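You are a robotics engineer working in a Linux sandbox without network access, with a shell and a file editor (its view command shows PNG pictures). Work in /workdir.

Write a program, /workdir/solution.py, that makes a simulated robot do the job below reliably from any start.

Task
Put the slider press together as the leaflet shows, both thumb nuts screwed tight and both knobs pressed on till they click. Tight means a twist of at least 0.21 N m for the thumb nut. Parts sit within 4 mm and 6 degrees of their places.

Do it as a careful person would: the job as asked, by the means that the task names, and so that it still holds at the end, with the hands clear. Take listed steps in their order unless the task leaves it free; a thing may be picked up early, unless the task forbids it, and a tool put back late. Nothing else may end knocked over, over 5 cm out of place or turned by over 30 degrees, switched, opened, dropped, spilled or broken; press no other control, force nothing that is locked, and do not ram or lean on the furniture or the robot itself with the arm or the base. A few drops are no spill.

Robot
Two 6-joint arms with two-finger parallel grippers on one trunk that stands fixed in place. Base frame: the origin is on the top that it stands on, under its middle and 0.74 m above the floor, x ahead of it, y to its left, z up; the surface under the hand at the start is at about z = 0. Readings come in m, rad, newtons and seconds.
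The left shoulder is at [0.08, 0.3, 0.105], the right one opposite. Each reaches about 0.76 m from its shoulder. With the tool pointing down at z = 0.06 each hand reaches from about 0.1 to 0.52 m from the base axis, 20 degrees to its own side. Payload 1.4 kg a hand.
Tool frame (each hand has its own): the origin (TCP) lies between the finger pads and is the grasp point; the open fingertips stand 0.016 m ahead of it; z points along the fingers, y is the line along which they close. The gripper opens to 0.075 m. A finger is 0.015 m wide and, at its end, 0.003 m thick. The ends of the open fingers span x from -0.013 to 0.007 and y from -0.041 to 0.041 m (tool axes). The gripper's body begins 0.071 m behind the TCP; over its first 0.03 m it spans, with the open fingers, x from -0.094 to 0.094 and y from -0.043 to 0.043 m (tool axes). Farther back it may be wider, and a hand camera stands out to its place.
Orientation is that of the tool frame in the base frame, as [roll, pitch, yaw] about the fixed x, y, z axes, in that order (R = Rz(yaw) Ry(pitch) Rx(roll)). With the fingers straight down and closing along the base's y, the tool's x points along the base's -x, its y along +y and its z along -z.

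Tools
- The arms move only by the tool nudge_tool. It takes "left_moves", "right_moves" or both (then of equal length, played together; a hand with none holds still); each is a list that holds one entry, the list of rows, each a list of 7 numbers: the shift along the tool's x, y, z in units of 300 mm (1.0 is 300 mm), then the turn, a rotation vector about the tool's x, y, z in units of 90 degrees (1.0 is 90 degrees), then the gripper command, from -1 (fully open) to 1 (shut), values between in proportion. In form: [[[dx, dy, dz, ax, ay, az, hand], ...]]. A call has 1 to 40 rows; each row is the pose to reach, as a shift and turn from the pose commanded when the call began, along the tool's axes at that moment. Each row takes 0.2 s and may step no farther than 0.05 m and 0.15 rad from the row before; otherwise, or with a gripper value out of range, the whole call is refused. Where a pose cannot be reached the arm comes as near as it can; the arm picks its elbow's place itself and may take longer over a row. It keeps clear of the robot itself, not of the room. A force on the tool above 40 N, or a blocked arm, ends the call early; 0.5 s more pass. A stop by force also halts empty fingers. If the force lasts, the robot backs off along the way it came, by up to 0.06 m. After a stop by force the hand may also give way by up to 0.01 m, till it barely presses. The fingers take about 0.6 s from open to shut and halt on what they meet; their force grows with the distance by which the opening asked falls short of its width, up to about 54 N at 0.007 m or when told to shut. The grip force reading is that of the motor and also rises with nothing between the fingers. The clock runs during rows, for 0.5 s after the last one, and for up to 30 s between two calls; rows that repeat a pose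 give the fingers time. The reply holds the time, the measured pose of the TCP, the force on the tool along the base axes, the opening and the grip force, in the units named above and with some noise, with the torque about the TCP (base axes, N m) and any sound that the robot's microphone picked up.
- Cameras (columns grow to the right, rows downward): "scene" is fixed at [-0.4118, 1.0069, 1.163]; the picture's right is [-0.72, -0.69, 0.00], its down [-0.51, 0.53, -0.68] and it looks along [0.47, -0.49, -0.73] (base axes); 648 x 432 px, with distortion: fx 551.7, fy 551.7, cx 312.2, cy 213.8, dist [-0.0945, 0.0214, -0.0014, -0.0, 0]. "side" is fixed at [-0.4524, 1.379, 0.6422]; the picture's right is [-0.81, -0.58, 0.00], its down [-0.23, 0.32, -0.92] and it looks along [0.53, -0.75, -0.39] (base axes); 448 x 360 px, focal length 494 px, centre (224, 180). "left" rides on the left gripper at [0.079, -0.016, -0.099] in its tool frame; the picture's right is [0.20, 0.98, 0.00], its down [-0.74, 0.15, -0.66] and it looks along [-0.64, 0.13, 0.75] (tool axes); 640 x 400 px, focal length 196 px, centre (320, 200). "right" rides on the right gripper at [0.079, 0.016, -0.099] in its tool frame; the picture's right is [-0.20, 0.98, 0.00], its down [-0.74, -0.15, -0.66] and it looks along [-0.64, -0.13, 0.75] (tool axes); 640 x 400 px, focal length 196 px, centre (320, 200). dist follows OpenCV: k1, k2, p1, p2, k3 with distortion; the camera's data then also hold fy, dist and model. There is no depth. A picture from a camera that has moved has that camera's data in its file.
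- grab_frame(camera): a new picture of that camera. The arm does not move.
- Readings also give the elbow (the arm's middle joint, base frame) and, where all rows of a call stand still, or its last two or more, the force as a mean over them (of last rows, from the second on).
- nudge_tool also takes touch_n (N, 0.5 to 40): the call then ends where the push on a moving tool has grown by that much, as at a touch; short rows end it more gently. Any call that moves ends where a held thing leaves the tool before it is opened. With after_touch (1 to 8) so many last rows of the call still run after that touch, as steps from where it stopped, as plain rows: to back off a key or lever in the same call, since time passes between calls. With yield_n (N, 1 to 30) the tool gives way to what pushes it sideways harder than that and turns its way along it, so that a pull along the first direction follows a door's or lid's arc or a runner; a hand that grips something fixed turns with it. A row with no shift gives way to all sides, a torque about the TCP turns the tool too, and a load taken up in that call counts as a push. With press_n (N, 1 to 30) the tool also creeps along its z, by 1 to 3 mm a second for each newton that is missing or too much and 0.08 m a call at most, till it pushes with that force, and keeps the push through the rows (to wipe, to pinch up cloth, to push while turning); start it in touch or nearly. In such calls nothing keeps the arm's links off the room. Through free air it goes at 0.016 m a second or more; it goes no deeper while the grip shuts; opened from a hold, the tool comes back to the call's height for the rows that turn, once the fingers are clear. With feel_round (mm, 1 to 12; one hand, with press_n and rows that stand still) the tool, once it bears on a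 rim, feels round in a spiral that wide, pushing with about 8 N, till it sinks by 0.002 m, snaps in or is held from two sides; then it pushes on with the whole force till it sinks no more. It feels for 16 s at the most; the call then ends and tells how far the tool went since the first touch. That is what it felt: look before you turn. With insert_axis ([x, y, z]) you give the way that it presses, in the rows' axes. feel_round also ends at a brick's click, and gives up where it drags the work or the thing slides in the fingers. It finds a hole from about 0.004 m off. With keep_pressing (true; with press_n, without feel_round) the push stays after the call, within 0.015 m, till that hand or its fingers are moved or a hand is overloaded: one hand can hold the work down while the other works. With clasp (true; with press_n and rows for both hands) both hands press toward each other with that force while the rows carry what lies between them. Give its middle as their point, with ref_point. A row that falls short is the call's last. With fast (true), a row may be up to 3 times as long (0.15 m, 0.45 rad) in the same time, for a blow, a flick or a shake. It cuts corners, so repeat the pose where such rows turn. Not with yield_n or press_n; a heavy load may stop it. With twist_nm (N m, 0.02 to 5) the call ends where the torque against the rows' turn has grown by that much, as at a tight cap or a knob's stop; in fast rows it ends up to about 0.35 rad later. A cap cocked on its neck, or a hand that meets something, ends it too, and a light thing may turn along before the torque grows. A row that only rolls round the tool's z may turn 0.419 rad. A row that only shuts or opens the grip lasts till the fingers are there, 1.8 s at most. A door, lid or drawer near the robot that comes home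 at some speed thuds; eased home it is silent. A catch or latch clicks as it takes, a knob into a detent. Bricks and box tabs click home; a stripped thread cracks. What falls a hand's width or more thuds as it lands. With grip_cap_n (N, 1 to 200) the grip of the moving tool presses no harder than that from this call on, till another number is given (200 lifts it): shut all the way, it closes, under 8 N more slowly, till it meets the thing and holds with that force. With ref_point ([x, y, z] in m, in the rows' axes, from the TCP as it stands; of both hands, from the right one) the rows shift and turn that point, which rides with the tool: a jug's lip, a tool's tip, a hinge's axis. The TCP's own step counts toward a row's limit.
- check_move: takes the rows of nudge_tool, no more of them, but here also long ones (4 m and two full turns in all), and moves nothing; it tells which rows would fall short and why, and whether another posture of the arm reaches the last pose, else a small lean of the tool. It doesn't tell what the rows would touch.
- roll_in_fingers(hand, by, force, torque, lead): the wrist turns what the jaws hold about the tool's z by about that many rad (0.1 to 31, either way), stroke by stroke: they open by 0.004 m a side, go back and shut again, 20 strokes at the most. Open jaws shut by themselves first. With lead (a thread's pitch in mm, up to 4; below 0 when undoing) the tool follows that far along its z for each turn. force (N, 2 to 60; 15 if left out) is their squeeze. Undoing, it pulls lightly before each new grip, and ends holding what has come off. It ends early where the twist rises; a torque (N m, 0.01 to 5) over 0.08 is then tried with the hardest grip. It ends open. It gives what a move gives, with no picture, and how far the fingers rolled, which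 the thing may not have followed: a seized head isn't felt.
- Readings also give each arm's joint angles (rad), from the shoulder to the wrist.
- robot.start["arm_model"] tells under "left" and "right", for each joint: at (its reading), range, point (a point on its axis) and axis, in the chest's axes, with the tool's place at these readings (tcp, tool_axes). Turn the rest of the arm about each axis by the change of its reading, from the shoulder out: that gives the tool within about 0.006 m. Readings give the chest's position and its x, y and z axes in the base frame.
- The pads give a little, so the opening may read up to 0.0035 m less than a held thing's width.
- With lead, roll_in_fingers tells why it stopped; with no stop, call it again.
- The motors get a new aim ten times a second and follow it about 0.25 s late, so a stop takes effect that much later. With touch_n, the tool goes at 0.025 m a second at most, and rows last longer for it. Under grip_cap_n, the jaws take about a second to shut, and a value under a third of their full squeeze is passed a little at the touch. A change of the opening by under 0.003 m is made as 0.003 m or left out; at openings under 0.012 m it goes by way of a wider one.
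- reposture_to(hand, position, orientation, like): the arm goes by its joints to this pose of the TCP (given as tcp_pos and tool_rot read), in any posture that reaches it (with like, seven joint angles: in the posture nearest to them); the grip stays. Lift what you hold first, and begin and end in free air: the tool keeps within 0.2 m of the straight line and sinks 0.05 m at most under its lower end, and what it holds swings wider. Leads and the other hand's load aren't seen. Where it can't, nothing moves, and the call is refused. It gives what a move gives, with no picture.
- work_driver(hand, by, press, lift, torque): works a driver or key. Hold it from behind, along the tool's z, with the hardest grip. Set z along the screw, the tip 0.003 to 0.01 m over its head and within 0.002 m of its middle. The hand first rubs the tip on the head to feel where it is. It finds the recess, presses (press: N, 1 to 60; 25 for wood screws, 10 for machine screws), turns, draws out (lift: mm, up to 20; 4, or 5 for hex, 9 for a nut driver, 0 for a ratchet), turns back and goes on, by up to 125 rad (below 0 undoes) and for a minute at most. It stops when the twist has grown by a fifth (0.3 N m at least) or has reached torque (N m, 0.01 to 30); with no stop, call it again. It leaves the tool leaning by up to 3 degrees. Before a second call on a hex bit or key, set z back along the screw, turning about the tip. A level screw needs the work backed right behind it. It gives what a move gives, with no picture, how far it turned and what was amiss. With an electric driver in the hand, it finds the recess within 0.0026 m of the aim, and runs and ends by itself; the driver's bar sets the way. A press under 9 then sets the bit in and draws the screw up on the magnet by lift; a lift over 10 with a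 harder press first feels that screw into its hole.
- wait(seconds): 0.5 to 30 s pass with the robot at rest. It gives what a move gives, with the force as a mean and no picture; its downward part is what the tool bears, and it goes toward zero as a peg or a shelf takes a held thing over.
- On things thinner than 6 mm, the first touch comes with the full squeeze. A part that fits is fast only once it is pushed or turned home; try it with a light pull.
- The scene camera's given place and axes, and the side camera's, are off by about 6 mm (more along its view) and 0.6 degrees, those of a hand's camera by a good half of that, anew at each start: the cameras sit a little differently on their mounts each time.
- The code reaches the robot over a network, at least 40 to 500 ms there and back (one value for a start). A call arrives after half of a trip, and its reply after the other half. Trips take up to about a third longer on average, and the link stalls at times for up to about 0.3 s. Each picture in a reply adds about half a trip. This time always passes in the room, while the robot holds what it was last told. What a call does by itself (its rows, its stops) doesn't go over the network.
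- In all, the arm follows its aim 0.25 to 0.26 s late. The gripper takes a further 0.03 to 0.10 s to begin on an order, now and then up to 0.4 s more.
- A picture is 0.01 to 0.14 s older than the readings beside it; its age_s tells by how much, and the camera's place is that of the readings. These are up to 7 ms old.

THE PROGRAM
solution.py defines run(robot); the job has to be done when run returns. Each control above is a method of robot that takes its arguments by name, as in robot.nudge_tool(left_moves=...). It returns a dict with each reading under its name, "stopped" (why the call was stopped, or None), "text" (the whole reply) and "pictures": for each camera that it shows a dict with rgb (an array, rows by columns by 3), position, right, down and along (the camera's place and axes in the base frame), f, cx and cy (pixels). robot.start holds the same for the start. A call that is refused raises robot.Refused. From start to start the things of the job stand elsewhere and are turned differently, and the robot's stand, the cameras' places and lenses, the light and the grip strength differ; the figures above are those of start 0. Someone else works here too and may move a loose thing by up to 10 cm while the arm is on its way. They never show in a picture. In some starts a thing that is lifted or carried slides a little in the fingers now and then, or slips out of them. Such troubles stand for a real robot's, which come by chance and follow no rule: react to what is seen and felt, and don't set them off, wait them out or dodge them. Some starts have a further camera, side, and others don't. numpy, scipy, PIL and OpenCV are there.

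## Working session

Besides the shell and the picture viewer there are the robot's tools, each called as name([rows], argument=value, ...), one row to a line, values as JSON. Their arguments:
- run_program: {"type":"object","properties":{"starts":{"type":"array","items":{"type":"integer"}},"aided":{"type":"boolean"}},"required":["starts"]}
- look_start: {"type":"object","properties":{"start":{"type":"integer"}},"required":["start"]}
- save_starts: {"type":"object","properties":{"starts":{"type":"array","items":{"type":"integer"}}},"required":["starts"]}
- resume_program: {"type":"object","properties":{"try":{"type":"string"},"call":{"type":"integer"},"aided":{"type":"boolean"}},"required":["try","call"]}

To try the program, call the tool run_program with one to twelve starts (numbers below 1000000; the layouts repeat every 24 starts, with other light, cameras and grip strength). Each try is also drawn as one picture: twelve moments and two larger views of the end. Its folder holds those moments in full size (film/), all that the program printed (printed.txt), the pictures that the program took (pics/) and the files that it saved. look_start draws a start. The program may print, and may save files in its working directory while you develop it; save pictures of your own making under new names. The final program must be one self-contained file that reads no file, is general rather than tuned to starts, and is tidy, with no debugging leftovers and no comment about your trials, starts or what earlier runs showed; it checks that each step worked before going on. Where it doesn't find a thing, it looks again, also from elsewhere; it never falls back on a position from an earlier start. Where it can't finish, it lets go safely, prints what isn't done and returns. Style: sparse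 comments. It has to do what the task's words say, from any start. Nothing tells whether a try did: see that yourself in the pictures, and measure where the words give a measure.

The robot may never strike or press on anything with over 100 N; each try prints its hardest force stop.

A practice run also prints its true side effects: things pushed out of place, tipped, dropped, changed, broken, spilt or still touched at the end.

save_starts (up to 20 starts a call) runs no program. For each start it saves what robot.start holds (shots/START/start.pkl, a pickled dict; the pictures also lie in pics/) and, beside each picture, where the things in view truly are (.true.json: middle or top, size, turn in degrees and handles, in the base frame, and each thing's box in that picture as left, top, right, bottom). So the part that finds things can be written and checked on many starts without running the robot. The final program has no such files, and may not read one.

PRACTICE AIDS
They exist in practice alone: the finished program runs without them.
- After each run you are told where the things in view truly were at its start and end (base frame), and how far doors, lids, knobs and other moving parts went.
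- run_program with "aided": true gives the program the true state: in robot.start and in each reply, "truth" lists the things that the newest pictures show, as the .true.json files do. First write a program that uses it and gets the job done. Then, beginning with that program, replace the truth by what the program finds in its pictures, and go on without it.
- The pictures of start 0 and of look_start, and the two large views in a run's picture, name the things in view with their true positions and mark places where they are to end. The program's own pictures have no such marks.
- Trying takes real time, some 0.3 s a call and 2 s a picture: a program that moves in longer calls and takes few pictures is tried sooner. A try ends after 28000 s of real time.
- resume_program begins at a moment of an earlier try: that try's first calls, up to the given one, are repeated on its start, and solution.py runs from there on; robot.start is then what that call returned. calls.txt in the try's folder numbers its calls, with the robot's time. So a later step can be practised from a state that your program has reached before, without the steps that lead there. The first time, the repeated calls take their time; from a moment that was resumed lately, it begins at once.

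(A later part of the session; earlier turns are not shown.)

View /workdir/tmp/m0.png

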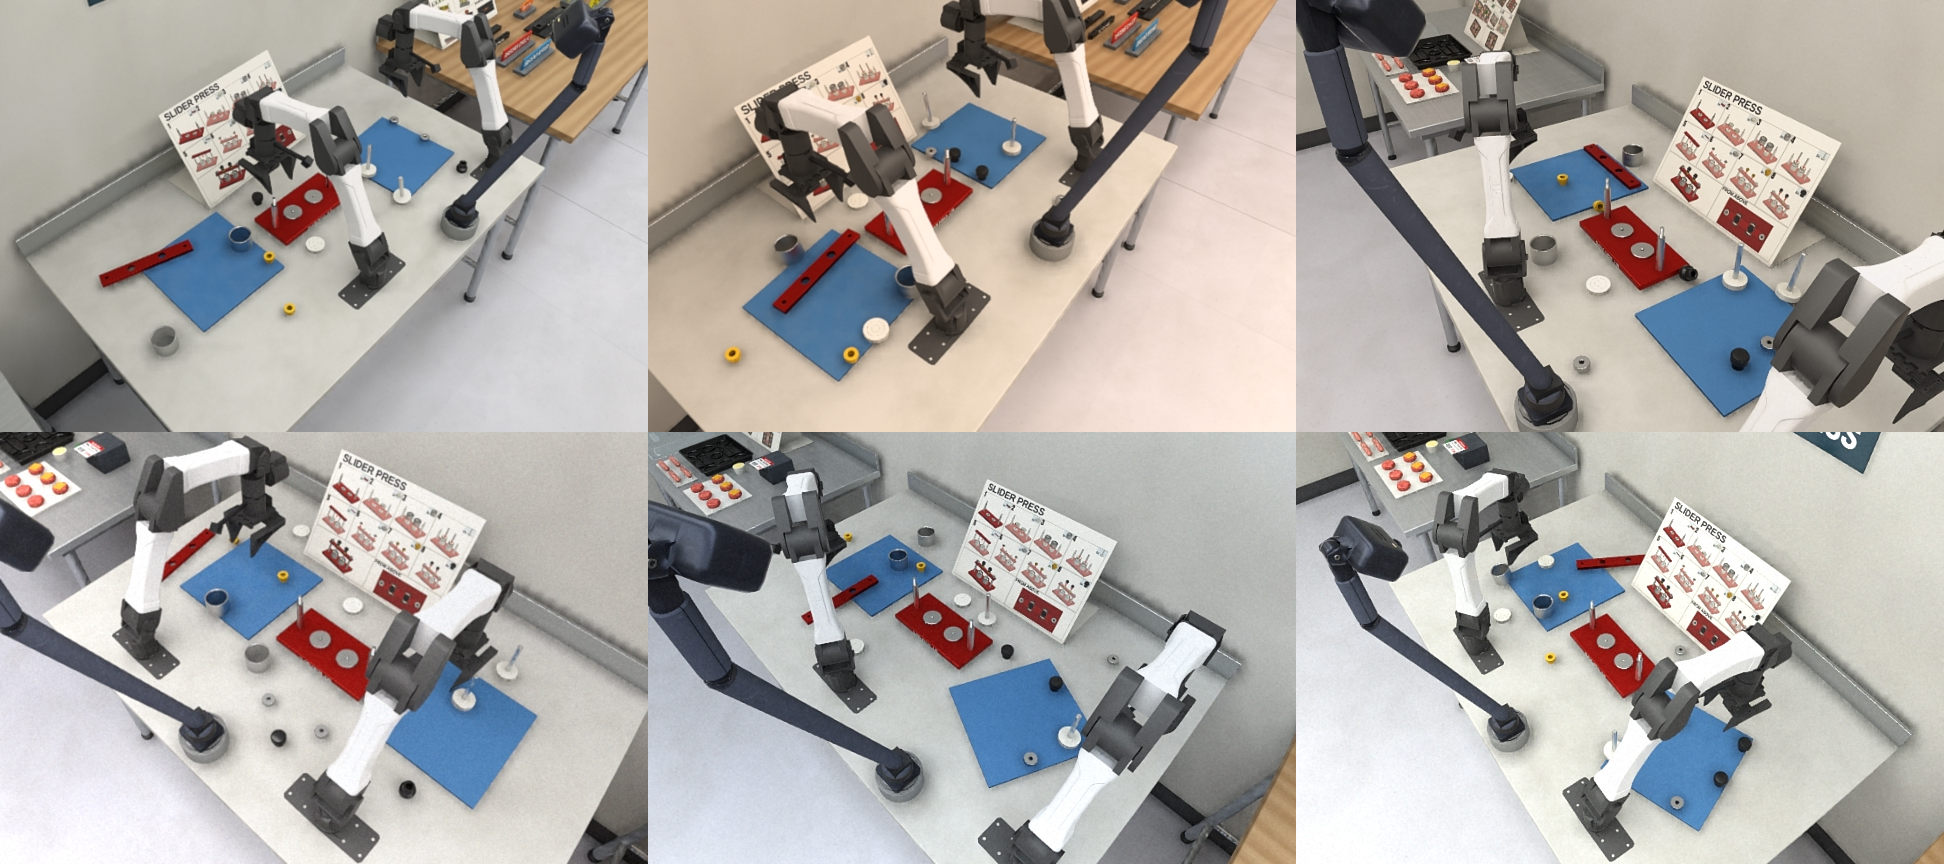

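```bash
cd /workdir; cat > tmp/tab.py <<'E'
import json,glob,sys
def things(i):
    out={}
    for f in sorted(glob.glob(f'shots/{i}/pics/*.true.json')):
        for t in json.load(open(f))['things']:
            out[(t['name'],tuple(t['centre']))]=t
    return sorted(out.values(),key=lambda t:t['name'])
if __name__=='__main__':
  for i in range(24):
    print('--',i)
    d={}
    for t in things(i):
        d.setdefault(t['name'],[]).append(t)
    for n,l in d.items():
        print('  ',n,l[0]['size'],' | '.join(f"{t['centre']} y{t['yaw']:.0f} t{t['tilt']}" for t in l))
E
python3 tmp/tab.py | head -330
```

```text
-- 0
   blue board [0.27, 0.28, 0.008] [0.313, -0.108, 0.004] y-86 t0
   forming disc [0.051, 0.051, 0.012] [0.241, 0.324, 0.006] y-114 t0 | [0.216, 0.155, 0.006] y-54 t0
   forming ring [0.06, 0.06, 0.042] [0.384, 0.46, 0.029] y-108 t0 | [0.285, 0.783, 0.021] y-30 t0
   guide bush [0.028, 0.028, 0.022] [0.142, 0.517, 0.011] y95 t0 | [0.289, 0.446, 0.019] y27 t0
   leaflet [0.42, 0.193, 0.265] [0.658, 0.232, 0.133] y-86 t0
   plunger [0.051, 0.051, 0.106] [0.178, 0.038, 0.058] y89 t16 | [0.321, 0.01, 0.061] y113 t0
   press base [0.26, 0.13, 0.129] [0.358, 0.25, 0.065] y-90 t0
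   press bridge [0.248, 0.036, 0.012] [0.512, 0.677, 0.014] y73 t0
   press knob [0.034, 0.034, 0.034] [0.472, 0.321, 0.017] y44 t0 | [0.122, -0.2, 0.017] y108 t180
   thumb nut [0.03, 0.03, 0.015] [0.286, -0.232, 0.016] y91 t0 | [0.413, -0.235, 0.016] y124 t0
-- 1
   blue board [0.27, 0.28, 0.008] [0.351, -0.207, 0.004] y-91 t0 | [0.291, 0.404, 0.004] y-88 t0
   forming disc [0.051, 0.051, 0.012] [0.452, 0.172, 0.006] y-125 t0 | [0.161, 0.413, 0.014] y-78 t0
   forming ring [0.06, 0.06, 0.042] [0.176, 0.289, 0.029] y123 t0 | [0.451, 0.387, 0.026] y12 t10
   guide bush [0.028, 0.028, 0.022] [0.156, 0.485, 0.019] y-61 t0 | [0.342, 0.624, 0.011] y-125 t0
   plunger [0.051, 0.051, 0.106] [0.256, -0.227, 0.061] y-78 t0 | [0.517, -0.185, 0.057] y-42 t11
   press base [0.26, 0.13, 0.129] [0.308, 0.1, 0.065] y-90 t0
   press bridge [0.248, 0.036, 0.012] [0.366, 0.378, 0.014] y-84 t0
   press knob [0.034, 0.034, 0.034] [0.355, -0.098, 0.025] y99 t0 | [0.255, -0.084, 0.025] y-19 t0
   thumb nut [0.03, 0.03, 0.015] [0.049, -0.136, 0.008] y-83 t0 | [0.419, -0.077, 0.016] y116 t0
-- 2
   blue board [0.27, 0.28, 0.008] [0.388, 0.615, 0.004] y-90 t0 | [0.388, -0.015, 0.004] y-90 t0
   forming disc [0.051, 0.051, 0.012] [0.228, 0.226, 0.006] y-65 t0 | [0.22, 0.722, 0.006] y158 t0
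   forming ring [0.06, 0.06, 0.042] [0.174, 0.373, 0.021] y81 t0 | [0.567, 0.619, 0.021] y81 t0
   guide bush [0.028, 0.028, 0.022] [0.368, 0.468, 0.012] y-164 t71 | [0.342, 0.609, 0.019] y39 t0
   plunger [0.051, 0.051, 0.106] [0.474, 0.085, 0.061] y-105 t0 | [0.554, 0.001, 0.057] y70 t11
   press base [0.26, 0.13, 0.129] [0.358, 0.3, 0.065] y-90 t0
   press bridge [0.248, 0.036, 0.012] [0.493, 0.615, 0.014] y-90 t0
   press knob [0.034, 0.034, 0.034] [0.335, -0.084, 0.025] y75 t0 | [0.401, 0.147, 0.02] y-175 t122
   thumb nut [0.03, 0.03, 0.015] [0.099, 0.064, 0.008] y-174 t0 | [0.41, -0.081, 0.016] y-145 t0
-- 3
   blue board [0.27, 0.28, 0.008] [0.388, 0.265, 0.004] y-90 t0 | [0.397, -0.369, 0.004] y-90 t0
   forming disc [0.051, 0.051, 0.012] [0.506, 0.01, 0.006] y50 t0 | [0.63, 0.307, 0.006] y169 t0
   forming ring [0.06, 0.06, 0.042] [0.219, 0.064, 0.021] y-104 t0 | [0.266, 0.259, 0.029] y-68 t0
   guide bush [0.028, 0.028, 0.022] [0.45, 0.206, 0.019] y170 t0 | [0.469, 0.421, 0.012] y-171 t71
   plunger [0.051, 0.051, 0.106] [0.453, -0.355, 0.061] y-4 t0 | [0.595, -0.39, 0.053] y19 t0
   press base [0.26, 0.13, 0.129] [0.358, -0.05, 0.065] y-90 t0
   press bridge [0.248, 0.036, 0.012] [0.328, 0.487, 0.006] y9 t0
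   press knob [0.034, 0.034, 0.034] [0.199, -0.382, 0.017] y162 t180 | [0.106, -0.115, 0.017] y57 t0
   thumb nut [0.03, 0.03, 0.015] [0.182, -0.168, 0.008] y-52 t0 | [0.161, -0.029, 0.008] y-16 t0
-- 4
   blue board [0.27, 0.28, 0.008] [0.388, 0.565, 0.004] y-90 t0 | [0.306, -0.083, 0.004] y-115 t0
   forming disc [0.051, 0.051, 0.012] [0.478, 0.293, 0.006] y122 t0 | [0.146, 0.369, 0.006] y129 t0
   forming ring [0.06, 0.06, 0.042] [0.596, 0.586, 0.021] y-87 t0 | [0.446, 0.547, 0.029] y17 t0
   guide bush [0.028, 0.028, 0.022] [0.48, 0.479, 0.019] y-107 t0 | [0.411, 0.781, 0.011] y-67 t0
   plunger [0.051, 0.051, 0.106] [0.473, 0.191, 0.053] y14 t0 | [0.334, -0.196, 0.061] y-178 t0
   press base [0.26, 0.13, 0.129] [0.358, 0.25, 0.065] y-90 t0
   press bridge [0.248, 0.036, 0.012] [0.223, 0.545, 0.013] y-3 t3
   press knob [0.034, 0.034, 0.034] [0.423, -0.087, 0.025] y-137 t0 | [0.419, 0.067, 0.017] y153 t0
   thumb nut [0.03, 0.03, 0.015] [0.229, -0.168, 0.016] y-137 t0 | [0.606, -0.143, 0.008] y79 t0
-- 5
   blue board [0.27, 0.28, 0.008] [0.312, -0.284, 0.004] y-70 t0 | [0.388, 0.365, 0.004] y-90 t0
   forming disc [0.051, 0.051, 0.012] [0.17, 0.356, 0.006] y-95 t0 | [0.391, 0.472, 0.014] y-3 t0
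   forming ring [0.06, 0.06, 0.042] [0.243, 0.492, 0.026] y-3 t10 | [0.279, 0.298, 0.029] y152 t0
   guide bush [0.028, 0.028, 0.022] [0.353, 0.306, 0.019] y94 t0 | [0.203, 0.136, 0.011] y38 t0
   plunger [0.051, 0.051, 0.106] [0.184, -0.192, 0.061] y57 t0 | [0.366, -0.211, 0.061] y3 t0
   press base [0.26, 0.13, 0.129] [0.358, 0.05, 0.065] y-90 t0
   press bridge [0.248, 0.036, 0.012] [0.572, 0.346, 0.012] y-25 t3
   press knob [0.034, 0.034, 0.034] [0.34, -0.399, 0.025] y-94 t0 | [0.448, -0.366, 0.025] y-56 t0
   thumb nut [0.03, 0.03, 0.015] [0.515, -0.046, 0.008] y105 t0 | [0.224, -0.382, 0.016] y110 t0
-- 6
   blue board [0.27, 0.28, 0.008] [0.255, -0.028, 0.004] y-111 t0
   forming disc [0.051, 0.051, 0.012] [0.163, 0.267, 0.006] y173 t0 | [0.484, 0.234, 0.006] y-26 t0
   forming ring [0.06, 0.06, 0.042] [0.16, 0.382, 0.021] y-104 t0 | [0.27, 0.7, 0.029] y-127 t0
   guide bush [0.028, 0.028, 0.022] [0.158, 0.785, 0.011] y83 t0 | [0.268, 0.617, 0.019] y124 t0
   leaflet [0.42, 0.193, 0.265] [0.659, 0.314, 0.133] y-92 t0
   plunger [0.051, 0.051, 0.106] [0.277, 0.071, 0.061] y-162 t0 | [0.214, -0.112, 0.061] y-109 t0
   press base [0.26, 0.13, 0.129] [0.358, 0.3, 0.065] y-90 t0
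   press bridge [0.248, 0.036, 0.012] [0.5, 0.718, 0.012] y-41 t3
   press knob [0.034, 0.034, 0.034] [0.232, -0.005, 0.025] y169 t0 | [0.509, 0.111, 0.017] y-173 t0
   thumb nut [0.03, 0.03, 0.015] [0.125, -0.025, 0.016] y22 t0 | [0.346, -0.054, 0.016] y-76 t0
-- 7
   blue board [0.27, 0.28, 0.008] [0.401, 0.176, 0.004] y-90 t0 | [0.306, -0.502, 0.004] y-105 t0
   forming disc [0.051, 0.051, 0.012] [0.219, -0.016, 0.006] y105 t0 | [0.1, -0.023, 0.006] y99 t0
   forming ring [0.06, 0.06, 0.042] [0.201, 0.337, 0.021] y36 t0 | [0.147, 0.157, 0.021] y-111 t0
   guide bush [0.028, 0.028, 0.022] [0.478, 0.346, 0.011] y153 t0 | [0.493, -0.05, 0.011] y76 t0
   plunger [0.051, 0.051, 0.106] [0.29, -0.607, 0.061] y-9 t0 | [0.602, -0.487, 0.053] y26 t0
   press base [0.26, 0.13, 0.129] [0.358, -0.15, 0.065] y-90 t0
   press bridge [0.248, 0.036, 0.012] [0.594, 0.184, 0.011] y-39 t3
   press knob [0.034, 0.034, 0.034] [0.142, -0.219, 0.017] y88 t0 | [0.471, -0.24, 0.017] y179 t0
   thumb nut [0.03, 0.03, 0.015] [0.291, -0.43, 0.016] y62 t0 | [0.424, -0.433, 0.016] y-83 t0
-- 8
   blue board [0.27, 0.28, 0.008] [0.388, -0.165, 0.004] y-90 t0 | [0.388, 0.465, 0.004] y-90 t0
   forming disc [0.051, 0.051, 0.012] [0.307, 0.686, 0.006] y159 t0 | [0.171, 0.446, 0.006] y-63 t0
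   forming ring [0.06, 0.06, 0.042] [0.365, 0.366, 0.029] y9 t0 | [0.478, 0.254, 0.021] y-26 t0
   guide bush [0.028, 0.028, 0.022] [0.332, 0.53, 0.019] y-70 t0 | [0.398, 0.436, 0.019] y-7 t0
   plunger [0.051, 0.051, 0.106] [0.511, -0.059, 0.061] y51 t0 | [0.394, -0.144, 0.061] y-53 t0
   press base [0.26, 0.13, 0.129] [0.358, 0.15, 0.065] y-90 t0
   press bridge [0.248, 0.036, 0.012] [0.559, 0.517, 0.012] y-167 t3
   press knob [0.034, 0.034, 0.034] [0.174, 0.023, 0.017] y26 t0 | [0.238, -0.002, 0.017] y-56 t0
   thumb nut [0.03, 0.03, 0.015] [0.419, -0.294, 0.016] y11 t0 | [0.273, -0.214, 0.016] y19 t0
-- 9
   blue board [0.27, 0.28, 0.008] [0.366, 0.638, 0.004] y-101 t0 | [0.329, -0.032, 0.004] y-88 t0
   forming disc [0.051, 0.051, 0.012] [0.222, 0.432, 0.006] y-103 t0 | [0.528, 0.705, 0.013] y-83 t16
   forming ring [0.06, 0.06, 0.042] [0.423, 0.788, 0.025] y133 t9 | [0.292, 0.778, 0.029] y65 t0
   guide bush [0.028, 0.028, 0.022] [0.531, 0.53, 0.011] y30 t180 | [0.366, 0.605, 0.019] y-109 t0
   plunger [0.051, 0.051, 0.106] [0.428, 0.067, 0.061] y-82 t0 | [0.263, 0.079, 0.061] y-19 t0
   press base [0.26, 0.13, 0.129] [0.358, 0.3, 0.065] y-90 t0
   press bridge [0.248, 0.036, 0.012] [0.156, 0.572, 0.012] y177 t3
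   press knob [0.034, 0.034, 0.034] [0.338, 0.086, 0.025] y-13 t0 | [0.198, 0.055, 0.025] y10 t0
   thumb nut [0.03, 0.03, 0.015] [0.246, 0.248, 0.008] y-114 t0 | [0.239, 0.15, 0.008] y82 t0
-- 10
   blue board [0.27, 0.28, 0.008] [0.367, 0.605, 0.004] y-93 t0 | [0.289, -0.085, 0.004] y-71 t0
   forming disc [0.051, 0.051, 0.012] [0.181, 0.363, 0.006] y-145 t0 | [0.437, 0.658, 0.014] y70 t0
   forming ring [0.06, 0.06, 0.042] [0.213, 0.562, 0.027] y-3 t13 | [0.116, 0.662, 0.021] y55 t0
   guide bush [0.028, 0.028, 0.022] [0.344, 0.76, 0.011] y-134 t0 | [0.465, 0.387, 0.011] y54 t0
   plunger [0.051, 0.051, 0.106] [0.475, 0.319, 0.053] y160 t0 | [0.358, -0.174, 0.061] y-94 t0
   press base [0.26, 0.13, 0.129] [0.358, 0.25, 0.065] y-90 t0
   press bridge [0.248, 0.036, 0.012] [0.565, 0.627, 0.01] y62 t4
   press knob [0.034, 0.034, 0.034] [0.12, 0.187, 0.017] y-165 t0 | [0.187, -0.173, 0.025] y0 t0
   thumb nut [0.03, 0.03, 0.015] [0.456, 0.125, 0.008] y91 t0 | [0.617, -0.136, 0.008] y145 t0
-- 11
   blue board [0.27, 0.28, 0.008] [0.394, 0.286, 0.004] y-92 t0 | [0.35, -0.393, 0.004] y-95 t0
   forming disc [0.051, 0.051, 0.012] [0.394, 0.246, 0.014] y107 t0 | [0.118, 0.167, 0.006] y-40 t0
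   forming ring [0.06, 0.06, 0.042] [0.503, 0.016, 0.021] y-121 t0 | [0.197, 0.037, 0.021] y-1 t0
   guide bush [0.028, 0.028, 0.022] [0.286, 0.189, 0.019] y135 t0 | [0.375, 0.417, 0.019] y-56 t0
   plunger [0.051, 0.051, 0.106] [0.453, -0.244, 0.057] y130 t13 | [0.22, -0.443, 0.061] y-111 t0
   press base [0.26, 0.13, 0.129] [0.358, -0.05, 0.065] y-90 t0
   press bridge [0.248, 0.036, 0.012] [0.575, 0.282, 0.012] y23 t3
   press knob [0.034, 0.034, 0.034] [0.375, -0.385, 0.025] y-145 t0 | [0.558, -0.494, 0.017] y91 t0
   thumb nut [0.03, 0.03, 0.015] [0.453, -0.45, 0.016] y20 t0 | [0.378, -0.486, 0.016] y110 t0
-- 12
   blue board [0.27, 0.28, 0.008] [0.398, -0.252, 0.004] y-88 t0 | [0.388, 0.365, 0.004] y-90 t0
   forming disc [0.051, 0.051, 0.012] [0.278, 0.373, 0.014] y132 t0 | [0.497, 0.086, 0.006] y136 t0
   forming ring [0.06, 0.06, 0.042] [0.438, 0.233, 0.029] y-120 t0 | [0.183, 0.101, 0.021] y-51 t0
   guide bush [0.028, 0.028, 0.022] [0.187, 0.184, 0.011] y30 t0 | [0.669, 0.367, 0.011] y131 t0
   plunger [0.051, 0.051, 0.106] [0.26, -0.171, 0.061] y-68 t0 | [0.388, -0.199, 0.061] y37 t0
   press base [0.26, 0.13, 0.129] [0.358, 0.05, 0.065] y-90 t0
   press bridge [0.248, 0.036, 0.012] [0.445, 0.519, 0.013] y-115 t3
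   press knob [0.034, 0.034, 0.034] [0.136, -0.166, 0.017] y120 t0 | [0.516, -0.242, 0.025] y-127 t0
   thumb nut [0.03, 0.03, 0.015] [0.303, -0.257, 0.016] y-125 t0 | [0.611, -0.311, 0.008] y-163 t0
-- 13
   blue board [0.27, 0.28, 0.008] [0.356, -0.036, 0.004] y-91 t0 | [0.351, 0.602, 0.004] y-94 t0
   forming disc [0.051, 0.051, 0.012] [0.339, 0.641, 0.014] y70 t0 | [0.479, 0.353, 0.006] y64 t0
   forming ring [0.06, 0.06, 0.042] [0.33, 0.801, 0.021] y-102 t0 | [0.245, 0.625, 0.029] y-109 t0
   guide bush [0.028, 0.028, 0.022] [0.394, 0.551, 0.019] y140 t0 | [0.4, 0.724, 0.019] y73 t0
   leaflet [0.42, 0.193, 0.265] [0.666, 0.294, 0.133] y-89 t0
   plunger [0.051, 0.051, 0.106] [0.233, -0.114, 0.061] y107 t0 | [0.419, -0.167, 0.061] y102 t0
   press base [0.26, 0.13, 0.129] [0.358, 0.3, 0.065] y-90 t0
   press bridge [0.248, 0.036, 0.012] [0.456, 0.595, 0.014] y-94 t0
   press knob [0.034, 0.034, 0.034] [0.496, 0.001, 0.025] y-56 t0 | [0.351, -0.153, 0.025] y112 t0
   thumb nut [0.03, 0.03, 0.015] [0.481, 0.107, 0.011] y160 t33
-- 14
   blue board [0.27, 0.28, 0.008] [0.388, 0.165, 0.004] y-90 t0
   forming disc [0.051, 0.051, 0.012] [0.253, 0.064, 0.014] y-34 t0 | [0.448, 0.041, 0.014] y106 t0
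   forming ring [0.06, 0.06, 0.042] [0.083, 0.134, 0.021] y-55 t0 | [0.624, 0.07, 0.021] y-54 t0
   guide bush [0.028, 0.028, 0.022] [0.354, 0.35, 0.011] y-95 t0 | [0.158, 0.316, 0.011] y-140 t0
   leaflet [0.42, 0.193, 0.265] [0.636, -0.24, 0.133] y-80 t0
   plunger [0.051, 0.051, 0.106] [0.133, -0.481, 0.053] y-129 t0 | [0.343, -0.614, 0.061] y-170 t0
   press base [0.26, 0.13, 0.129] [0.358, -0.15, 0.065] y-90 t0
   press bridge [0.248, 0.036, 0.012] [0.515, 0.255, 0.014] y-89 t0
   press knob [0.034, 0.034, 0.034] [0.253, -0.542, 0.025] y-79 t0 | [0.248, -0.605, 0.025] y-111 t0
   thumb nut [0.03, 0.03, 0.015] [0.23, -0.135, 0.008] y131 t0 | [0.467, -0.225, 0.008] y-61 t0
-- 15
   blue board [0.27, 0.28, 0.008] [0.315, -0.204, 0.004] y-75 t0 | [0.403, 0.457, 0.004] y-90 t0
   forming disc [0.051, 0.051, 0.012] [0.493, 0.193, 0.006] y143 t0 | [0.175, 0.177, 0.006] y114 t0
   forming ring [0.06, 0.06, 0.042] [0.184, 0.353, 0.021] y99 t0 | [0.565, 0.447, 0.026] y19 t10
   guide bush [0.028, 0.028, 0.022] [0.172, 0.535, 0.011] y132 t0 | [0.328, 0.372, 0.019] y-102 t0
   plunger [0.051, 0.051, 0.106] [0.31, -0.074, 0.061] y75 t0 | [0.222, -0.319, 0.061] y-46 t0
   press base [0.26, 0.13, 0.129] [0.358, 0.15, 0.065] y-90 t0
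   press bridge [0.248, 0.036, 0.012] [0.419, 0.622, 0.012] y-47 t3
   press knob [0.034, 0.034, 0.034] [0.221, 0.055, 0.017] y1 t0 | [0.352, -0.251, 0.025] y-38 t0
   thumb nut [0.03, 0.03, 0.015] [0.517, 0.055, 0.008] y-17 t0 | [0.281, -0.195, 0.016] y-86 t0
-- 16
   blue board [0.27, 0.28, 0.008] [0.393, 0.304, 0.004] y-90 t0 | [0.388, -0.365, 0.004] y-90 t0
   forming disc [0.051, 0.051, 0.012] [0.612, 0.279, 0.006] y-152 t0 | [0.246, -0.002, 0.006] y0 t0
   forming ring [0.06, 0.06, 0.042] [0.167, -0.038, 0.021] y-7 t0 | [0.146, 0.114, 0.021] y-79 t0
   guide bush [0.028, 0.028, 0.022] [0.486, 0.128, 0.011] y-13 t180 | [0.255, 0.484, 0.011] y-102 t180
   plunger [0.051, 0.051, 0.106] [0.445, -0.352, 0.061] y6 t0 | [0.264, -0.456, 0.061] y5 t0
   press base [0.26, 0.13, 0.129] [0.358, -0.05, 0.065] y-90 t0
   press bridge [0.248, 0.036, 0.012] [0.501, 0.406, 0.014] y-173 t0
   press knob [0.034, 0.034, 0.034] [0.613, -0.341, 0.017] y67 t0 | [0.362, -0.206, 0.016] y-66 t74
   thumb nut [0.03, 0.03, 0.015] [0.243, -0.164, 0.008] y129 t0 | [0.146, -0.275, 0.008] y-36 t0
-- 17
   blue board [0.27, 0.28, 0.008] [0.343, 0.297, 0.004] y-87 t0 | [0.308, -0.33, 0.004] y-76 t0
   forming disc [0.051, 0.051, 0.012] [0.446, 0.398, 0.014] y-11 t0 | [0.458, 0.162, 0.013] y-159 t16
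   forming ring [0.06, 0.06, 0.042] [0.21, 0.278, 0.029] y77 t0 | [0.181, 0.495, 0.021] y-63 t0
   guide bush [0.028, 0.028, 0.022] [0.284, 0.397, 0.019] y-134 t0 | [0.196, 0.042, 0.011] y168 t0
   plunger [0.051, 0.051, 0.106] [0.343, -0.269, 0.061] y163 t0 | [0.211, -0.421, 0.061] y-21 t0
   press base [0.26, 0.13, 0.129] [0.308, 0.0, 0.065] y-90 t0
   press bridge [0.248, 0.036, 0.012] [0.524, 0.286, 0.012] y10 t3
   press knob [0.034, 0.034, 0.034] [0.156, -0.036, 0.017] y42 t0 | [0.354, -0.562, 0.016] y-137 t74
   thumb nut [0.03, 0.03, 0.015] [0.362, -0.172, 0.012] y45 t44 | [0.427, -0.32, 0.016] y-175 t0
-- 18
   blue board [0.27, 0.28, 0.008] [0.284, -0.055, 0.004] y-100 t0
   forming disc [0.051, 0.051, 0.012] [0.264, 0.465, 0.014] y-166 t0 | [0.292, 0.663, 0.014] y-16 t0
   forming ring [0.06, 0.06, 0.042] [0.15, 0.754, 0.021] y-142 t0 | [0.163, 0.482, 0.029] y-92 t0
   guide bush [0.028, 0.028, 0.022] [0.187, 0.611, 0.019] y26 t0 | [0.011, 0.553, 0.011] y-165 t0
   leaflet [0.42, 0.193, 0.265] [0.568, 0.249, 0.133] y-90 t0
   plunger [0.051, 0.051, 0.106] [0.224, -0.073, 0.061] y85 t0 | [0.179, 0.053, 0.061] y165 t0
   press base [0.26, 0.13, 0.129] [0.258, 0.25, 0.065] y-90 t0
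   press bridge [0.248, 0.036, 0.012] [0.454, 0.638, 0.013] y125 t5
   press knob [0.034, 0.034, 0.034] [0.426, 0.233, 0.017] y90 t0 | [0.16, -0.088, 0.025] y84 t0
   thumb nut [0.03, 0.03, 0.015] [0.418, 0.16, 0.008] y23 t0 | [0.318, -0.205, 0.012] y-156 t43
-- 19
   blue board [0.27, 0.28, 0.008] [0.39, -0.183, 0.004] y-93 t0 | [0.363, 0.459, 0.004] y-85 t0
   forming disc [0.051, 0.051, 0.012] [0.226, 0.581, 0.014] y70 t0 | [0.39, 0.587, 0.014] y174 t0
   forming ring [0.06, 0.06, 0.042] [0.198, 0.162, 0.021] y109 t0 | [0.394, 0.478, 0.029] y163 t0
   guide bush [0.028, 0.028, 0.022] [0.558, 0.398, 0.011] y167 t0 | [0.494, 0.167, 0.011] y-22 t0
   plunger [0.051, 0.051, 0.106] [0.276, -0.146, 0.061] y-67 t0 | [0.344, -0.298, 0.061] y-134 t0
   press base [0.26, 0.13, 0.129] [0.358, 0.15, 0.065] y-90 t0
   press bridge [0.248, 0.036, 0.012] [0.468, 0.469, 0.014] y-85 t0
   press knob [0.034, 0.034, 0.034] [0.188, 0.041, 0.017] y15 t0 | [0.435, -0.295, 0.025] y15 t0
   thumb nut [0.03, 0.03, 0.015] [0.503, -0.213, 0.016] y56 t0 | [0.447, -0.186, 0.016] y-36 t0
-- 20
   blue board [0.27, 0.28, 0.008] [0.388, 0.365, 0.004] y-90 t0 | [0.321, -0.283, 0.004] y-74 t0
   forming disc [0.051, 0.051, 0.012] [0.321, 0.224, 0.013] y94 t16 | [0.17, 0.117, 0.006] y-171 t0
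   forming ring [0.06, 0.06, 0.042] [0.437, 0.489, 0.029] y-90 t0 | [0.223, 0.549, 0.021] y-153 t0
   guide bush [0.028, 0.028, 0.022] [0.355, 0.349, 0.019] y178 t0 | [0.606, 0.38, 0.011] y87 t0
   plunger [0.051, 0.051, 0.106] [0.186, 0.023, 0.053] y-158 t0 | [0.156, -0.336, 0.053] y-73 t0
   press base [0.26, 0.13, 0.129] [0.358, 0.05, 0.065] y-90 t0
   press bridge [0.248, 0.036, 0.012] [0.522, 0.459, 0.014] y-90 t0
   press knob [0.034, 0.034, 0.034] [0.375, -0.356, 0.025] y93 t0 | [0.54, -0.23, 0.017] y-62 t0
   thumb nut [0.03, 0.03, 0.015] [0.488, -0.382, 0.013] y83 t46 | [0.17, -0.118, 0.008] y65 t0
-- 21
   blue board [0.27, 0.28, 0.008] [0.385, -0.16, 0.004] y-92 t0 | [0.361, 0.5, 0.004] y-91 t0
   forming disc [0.051, 0.051, 0.012] [0.196, 0.09, 0.006] y-147 t0 | [0.326, 0.655, 0.011] y-8 t11
   forming ring [0.06, 0.06, 0.042] [0.181, 0.441, 0.021] y161 t0 | [0.139, 0.622, 0.021] y132 t0
   guide bush [0.028, 0.028, 0.022] [0.141, 0.18, 0.011] y-55 t0 | [0.416, 0.695, 0.011] y8 t180
   plunger [0.051, 0.051, 0.106] [0.465, -0.254, 0.061] y-107 t0 | [0.302, -0.115, 0.061] y28 t0
   press base [0.26, 0.13, 0.129] [0.358, 0.15, 0.065] y-90 t0
   press bridge [0.248, 0.036, 0.012] [0.483, 0.599, 0.014] y97 t0
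   press knob [0.034, 0.034, 0.034] [0.475, 0.078, 0.017] y137 t0 | [0.191, -0.096, 0.017] y110 t0
   thumb nut [0.03, 0.03, 0.015] [0.46, -0.033, 0.016] y-51 t0 | [0.237, -0.213, 0.012] y-49 t42
-- 22
   blue board [0.27, 0.28, 0.008] [0.388, 0.565, 0.004] y-90 t0 | [0.295, -0.107, 0.004] y-110 t0
   forming disc [0.051, 0.051, 0.012] [0.5, 0.686, 0.014] y89 t0 | [0.386, 0.433, 0.014] y2 t0
   forming ring [0.06, 0.06, 0.042] [0.171, 0.571, 0.021] y-62 t0 | [0.506, 0.453, 0.029] y-3 t0
   guide bush [0.028, 0.028, 0.022] [0.518, 0.624, 0.019] y-111 t0 | [0.362, 0.621, 0.019] y170 t0
   plunger [0.051, 0.051, 0.106] [0.437, -0.177, 0.058] y-29 t18 | [0.126, 0.084, 0.053] y68 t0
   press base [0.26, 0.13, 0.129] [0.358, 0.25, 0.065] y-90 t0
   press bridge [0.248, 0.036, 0.012] [0.381, 0.789, 0.006] y-162 t0
   press knob [0.034, 0.034, 0.034] [0.223, 0.25, 0.017] y155 t0 | [0.23, 0.136, 0.017] y-119 t0
   thumb nut [0.03, 0.03, 0.015] [0.152, 0.204, 0.008] y30 t0 | [0.291, -0.219, 0.016] y72 t0
-- 23
   blue board [0.27, 0.28, 0.008] [0.322, -0.068, 0.004] y-75 t0
   forming disc [0.051, 0.051, 0.012] [0.218, 0.37, 0.006] y105 t0 | [0.219, 0.233, 0.006] y-78 t0
   forming ring [0.06, 0.06, 0.042] [0.116, 0.482, 0.021] y101 t0 | [0.35, 0.587, 0.029] y-19 t0
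   guide bush [0.028, 0.028, 0.022] [0.293, 0.518, 0.019] y-91 t0 | [0.288, 0.732, 0.011] y2 t0
   leaflet [0.42, 0.193, 0.265] [0.616, 0.197, 0.133] y-88 t0
   plunger [0.051, 0.051, 0.106] [0.244, -0.123, 0.061] y15 t0 | [0.237, 0.017, 0.061] y-162 t0
   press base [0.26, 0.13, 0.129] [0.358, 0.25, 0.065] y-90 t0
   press bridge [0.248, 0.036, 0.012] [0.497, 0.671, 0.014] y-109 t0
   press knob [0.034, 0.034, 0.034] [0.329, -0.124, 0.025] y137 t0 | [0.551, -0.076, 0.017] y110 t0
   thumb nut [0.03, 0.03, 0.015] [0.349, -0.017, 0.016] y-1 t0 | [0.207, -0.069, 0.016] y103 t0
```

View /workdir/tmp/m6.png

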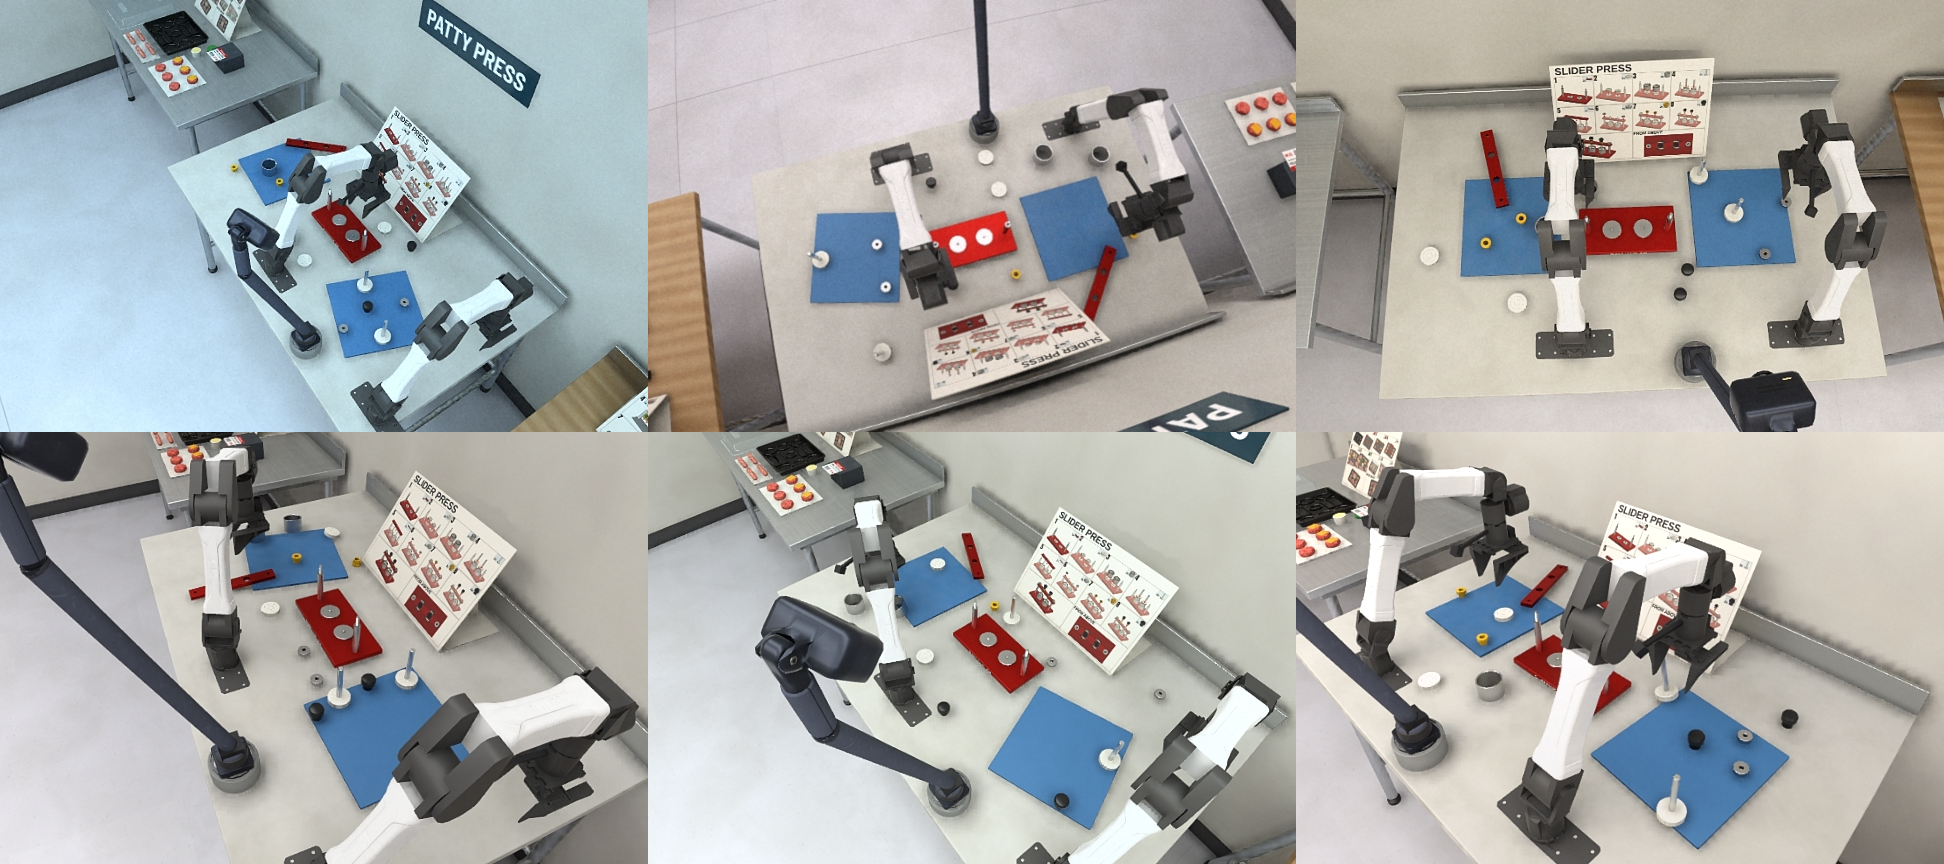

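look_start(start=2)

```text
time: 0.0
left_tcp_pos: [0.1881, 0.6256, 0.1161]
left_tool_rot: [-3.14, 0.002, -3.136]
left_ft_force: [-0.5, -1.2, 0.2]
left_torque: [0.0, -0.04, 0.03]
left_grip_width: 0.0749
left_grip_force: 0.1
left_joint angles: [-1.086, 0.374, 0.0, 1.415, 1.354, 1.569, -1.08]
left_elbow: [0.114, 0.4031, 0.3511]
right_tcp_pos: [0.3988, -0.2968, 0.1187]
right_tool_rot: [3.136, -0.028, -3.141]
right_ft_force: [-0.6, 0.3, 0.0]
right_torque: [0.01, 0.01, 0.02]
right_grip_width: 0.0749
right_grip_force: 0.1
right_joint angles: [0.005, 0.463, 0.0, 1.283, 1.424, 1.566, 0.005]
right_elbow: [0.198, -0.299, 0.341]
chest position: [0.0, -0.0002, 0.1049]
chest axes: [[1.0, 0.0, 0.0], [0.0, 1.0, 0.0], [0.0, 0.0, 1.0]]
pictures: runs/003_start2/pics/000_scene.png, runs/003_start2/pics/000_right.png, runs/003_start2/pics/000_left.png, runs/003_start2/pics/000_side.png
```

View /workdir/runs/003_start2/pics/000_scene.png

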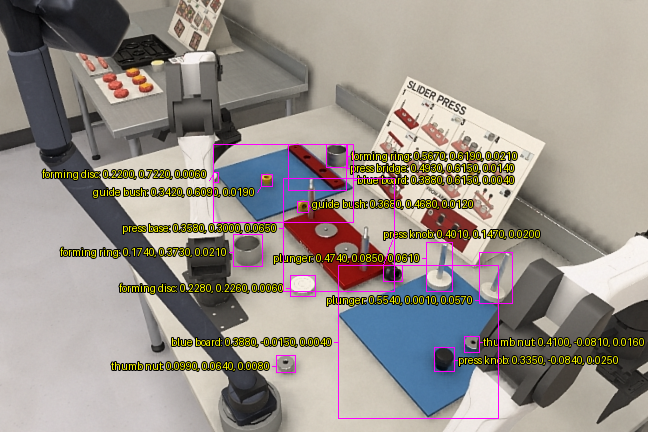

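```bash
mkdir -p /workdir/dev && cd /workdir/dev && cat > core0.py <<'E'
import numpy as np, cv2, time, pickle
from scipy.spatial.transform import Rotation as Rot

def rv(v): return Rot.from_rotvec(v).as_matrix()
def rvec(R): return Rot.from_matrix(R).as_rotvec()
def pose(R, p):
    T = np.eye(4); T[:3, :3] = R; T[:3, 3] = p; return T
def inv(T): return pose(T[:3, :3].T, -T[:3, :3].T @ T[:3, 3])
def tool(yaw=0., pitch=0., roll=0.):
    return rv([0, 0, yaw]) @ rv([0, -pitch, 0]) @ np.diag([-1., 1, -1]) @ rv([0, 0, roll])
J = [0, 1, 3, 4, 5, 6]
class Arm:
    def __init__(s, robot, hand, start=None):
        start = start or robot.start
        s.robot, s.hand = robot, hand
        m = start['arm_model'][hand]
        c = np.array([0, 0, .105])
        s.at = np.array(m['at'])[J]; s.lim = np.array(m['range'])[J]
        s.pt = np.array(m['point'])[J] + c
        s.ax = np.array(m['axis'])[J]; s.ax /= np.linalg.norm(s.ax, axis=1)[:, None]
        U, _, V = np.linalg.svd(np.array(m['tool_axes']).T)
        s.T0 = pose(U @ V, np.array(m['tcp']) + c)
        s.read(start); s.g = -1.
    def read(s, r):
        h = s.hand; s.r = r
        s.T = pose(Rot.from_euler('xyz', r[h + '_tool_rot']).as_matrix(), r[h + '_tcp_pos'])
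        s.q = np.array(r[h + '_joint angles'])[J]
    def fk(s, q, jac=False):
        T = np.eye(4); A = []; P = []
        for i in range(6):
            A.append(T[:3, :3] @ s.ax[i]); P.append(T[:3, :3] @ s.pt[i] + T[:3, 3])
            R = cv2.Rodrigues(s.ax[i] * (q[i] - s.at[i]))[0]
            T = T @ pose(R, s.pt[i] - R @ s.pt[i])
        T = T @ s.T0
        if not jac: return T
        A = np.array(A); P = np.array(P)
        return T, np.vstack([np.cross(A, T[:3, 3] - P).T, A.T])
    def ik(s, T, q=None):
        q = (s.q if q is None else q).copy()
        for _ in range(60):
            F, Jm = s.fk(q, True)
            e = np.r_[T[:3, 3] - F[:3, 3], .2 * rvec(T[:3, :3] @ F[:3, :3].T)]
            if np.linalg.norm(e) < 1e-5: break
            Jm[3:] *= .2
            d = np.linalg.solve(Jm.T @ Jm + 1e-5 * np.eye(6), Jm.T @ e)
            q = np.clip(q + d * min(1, .4 / np.abs(d).max()), s.lim[:, 0], s.lim[:, 1])
        return q, np.linalg.norm(e)
    def rows(s, Ts, g=None, **kw):
        if g is not None: s.g = g
        I = inv(s.T); out = []
        for T in Ts:
            D = I @ T
            out.append([*(D[:3, 3] / .3), *(rvec(D[:3, :3]) / (np.pi / 2)), s.g])
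        r = s.robot.nudge_tool(**{s.hand + '_moves': [[[float(x) for x in o] for o in out]]}, **kw)
        s.read(r); return r
    def line(s, T, step=.04, g=None, hold=0, **kw):
        A = s.T; w = rvec(T[:3, :3] @ A[:3, :3].T); d = T[:3, 3] - A[:3, 3]
        n = int(max(1, np.ceil(np.linalg.norm(d) / step), np.ceil(np.linalg.norm(w) / .14)))
        return s.rows([pose(rv(w * k / n) @ A[:3, :3], A[:3, 3] + d * k / n) for k in range(1, n + 1)] + [T] * hold, g, **kw)
    def joint(s, T, g=None):
        q, e = s.ik(T)
        if e > 1e-3: print('unreach', s.hand, T[:3, 3], e)
        q0 = s.q; n = 1
        off = inv(s.fk(q0)) @ s.T
        while True:
            Ts = [s.fk(q0 + (q - q0) * k / n) @ off for k in range(n + 1)]
            if all(np.linalg.norm(a[:3, 3] - b[:3, 3]) < .045 and np.linalg.norm(rvec(a[:3, :3].T @ b[:3, :3])) < .14 for a, b in zip(Ts, Ts[1:])): break
            n += 1
        return s.rows(Ts[1:], g)
    def err(s, T):
        return np.round(1e3 * (s.T[:3, 3] - T[:3, 3]), 1), np.round(np.degrees(rvec(s.T[:3, :3] @ T[:3, :3].T)), 2)
E
cat > e1.py <<'E'
def run(robot):
    L = Arm(robot, 'left'); R = Arm(robot, 'right')
    print(robot.start['truth'])
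    log = []
    def shot(A, T):
        r = A.joint(T); print(A.err(T), list(r['pictures']), r['stopped'])
        r = A.line(T); print('   ', A.err(T), A.q, np.round(1e3*(A.fk(A.q)[:3,3]-A.T[:3,3]),1))
        p = robot.grab_frame(camera=A.hand)
        log.append((A.hand, A.T, A.q, p))
    r = L.line(pose(tool(0, .5), [.25, .6, .25])); print(r['text']); print(r.keys())
    shot(L, pose(tool(0, .7), [.35, .45, .28]))
    shot(L, pose(tool(0, .6), [.42, .3, .25]))
    for y in (.42, .3, .18):
        shot(L, pose(tool(0, .7), [.56, y, .25]))
    for y in (.18, .3, .42):
        shot(L, pose(tool(0, .8), [.53, y, .16]))
    shot(L, pose(tool(0, .7), [.50, .35, .25]))
    shot(L, pose(tool(0, .3), [.36, .3, .2]))
    print(log[-1][3]['text'], log[-1][3].keys())
    pickle.dump(log, open('log.pkl', 'wb'))
E
cat core0.py e1.py > ../solution.py
```

```text
(no output)
```

run_program(starts=[2], aided=true)

```text
start 2: the program ran to its end; ended at 24 s after 31 calls; force stops 0; side effects: none; picture: runs/004_start2/film.png
truly, at the start (base frame, m): press bridge middle [0.493, 0.615, 0.014], turned -90.0 degrees; forming disc middle [0.228, 0.226, 0.006], turned -65.0 degrees; forming ring middle [0.174, 0.373, 0.021], turned 81.0 degrees; plunger middle [0.474, 0.085, 0.061], turned -105.0 degrees; guide bush middle [0.368, 0.468, 0.012], turned -164.0 degrees; forming disc middle [0.22, 0.722, 0.006], turned 158.0 degrees; forming ring middle [0.567, 0.619, 0.021], turned 81.0 degrees; plunger middle [0.554, 0.001, 0.057], turned 70.0 degrees; guide bush middle [0.342, 0.609, 0.019], turned 39.0 degrees; thumb nut middle [0.099, 0.064, 0.008], turned -174.0 degrees; press knob middle [0.335, -0.084, 0.025], turned 75.0 degrees; thumb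 nut middle [0.41, -0.081, 0.016], turned -145.0 degrees; press knob middle [0.401, 0.147, 0.02], turned -175.0 degrees; blue board middle [0.388, 0.615, 0.004], turned -90.0 degrees; blue board middle [0.388, -0.015, 0.004], turned -90.0 degrees; press base middle [0.358, 0.3, 0.065], turned -90.0 degrees
truly, at the end (base frame, m): press bridge middle [0.493, 0.615, 0.014], turned -90.0 degrees; forming disc middle [0.228, 0.226, 0.006], turned -65.0 degrees; forming ring middle [0.174, 0.373, 0.021], turned 81.0 degrees; plunger middle [0.474, 0.085, 0.061], turned -105.0 degrees; guide bush middle [0.368, 0.468, 0.012], turned -164.0 degrees; forming disc middle [0.22, 0.722, 0.006], turned 158.0 degrees; forming ring middle [0.567, 0.619, 0.021], turned 81.0 degrees; plunger middle [0.554, 0.001, 0.057], turned 70.0 degrees; guide bush middle [0.342, 0.609, 0.019], turned 39.0 degrees; thumb nut middle [0.099, 0.064, 0.008], turned -174.0 degrees; press knob middle [0.335, -0.084, 0.025], turned 75.0 degrees; thumb nut middle [0.41, -0.081, 0.016], turned -145.0 degrees; press knob middle [0.401, 0.147, 0.02], turned -175.0 degrees; press base middle [0.358, 0.3, 0.065], turned -90.0 degrees; blue board middle [0.388, -0.015, 0.004], turned -90.0 degrees; leaflet middle [0.66, 0.298, 0.133], turned -87.0 degrees
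0]]
dict_keys(['stopped', 'text', 'time', 'left_tcp_pos', 'left_tool_rot', 'left_ft_force', 'left_torque', 'left_grip_width', 'left_grip_force', 'left_joint angles', 'left_elbow', 'left hand out of reach, approached as far as the arm can', 'right_tcp_pos', 'right_tool_rot', 'right_ft_force', 'right_torque', 'right_grip_width', 'right_grip_force', 'right_joint angles', 'right_elbow', "left joints allow a turn about the tool's z of", 'chest position', 'chest axes', 'truth', 'pictures'])
(array([0.7, 1.6, 7.2]), array([ 0.38, -0.17,  0.23])) [] None
    (array([-2.2, -1.4, -2.3]), array([-0.46,  0.11, -0.01])) [-0.609 -0.07   1.358  1.255  1.189 -0.487] [-0.1 -0.1 -0.2]
(array([-0.6, -1.6,  0.9]), array([ 0.17, -0.4 , -0.2 ])) [] None
    (array([ 2.2, -0.7,  1. ]), array([-0.08, -0.34, -0.09])) [0.002 0.047 1.335 1.154 1.571 0.002] [0.2 0.  0. ]
unreach left [0.56 0.42 0.25] 0.0035077007727413434
(array([-5.7, -0.6, -7.8]), array([-0.16,  1.49,  0.19])) [] None
    (array([ -2.1,   0.4, -14.9]), array([-0.26,  2.  ,  0.18])) [-0.274  0.819  0.269  1.408  1.403 -0.211] [-0.2  0.2 -0.1]
(array([ 0.1, -3.2, 20.4]), array([ 0.29, -3.61, -0.72])) [] None
    (array([ -2.2,   0. , -10. ]), array([-0.16,  1.83,  0.19])) [0.    0.602 0.653 1.22  1.571 0.005] [-0.  -0.1 -0.3]
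unreach left [0.56 0.18 0.25] 0.0031588816188687294
(array([-2. , -0.1, -9.2]), array([ 0.38,  1.03, -0.18])) [] None
    (array([ 1. ,  1.7, 15.4]), array([-1.02, -3.39,  0.07])) [0.271 0.764 0.278 1.356 1.742 0.209] [-0.3 -0.6  0.3]
(array([ -4.8,   3.5, -11.9]), array([0.27, 1.03, 0.25])) [] None
    (array([-0.5,  2.9, -2.2]), array([0.26, 0.92, 0.42])) [0.3   0.3   1.499 0.583 1.789 0.216] [0.1 0.  0. ]
(array([ 5.4, -2. ,  6.9]), array([ 0.22, -0.17,  0.32])) [] None
    (array([-2.2, -1.2, -3.5]), array([ 0.06,  0.23, -0.14])) [0.003 0.209 1.63  0.506 1.574 0.   ] [0.2 0.4 0.3]
(array([ 2.3, -3.1,  4. ]), array([-0.06, -0.17,  0.14])) [] None
    (array([-0.1, -1.3, -0.2]), array([-0.14, -0.  , -0.06])) [-0.304  0.29   1.511  0.564  1.353 -0.213] [0.1 0.7 0.5]
(array([-1.1,  3.2, -4.3]), array([-0.24,  0.12, -0.81])) [] None
    (array([-1. , -0.5,  1.7]), array([ 0.07, -0.17,  0.09])) [-0.134  0.271  1.114  1.058  1.485 -0.103] [-0.4 -0.1 -0.1]
(array([ 0.1, -0.9,  0.9]), array([-0.31, -0.29, -0.19])) [] None
    (array([-2. , -0.2, -0.2]), array([0.42, 0.17, 0.33])) [0.003 0.031 1.484 1.33  1.58  0.007] [-0.4  0.6  0. ]
taken dict_keys(['stopped', 'text', 'taken', 'truth', 'pictures'])
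```

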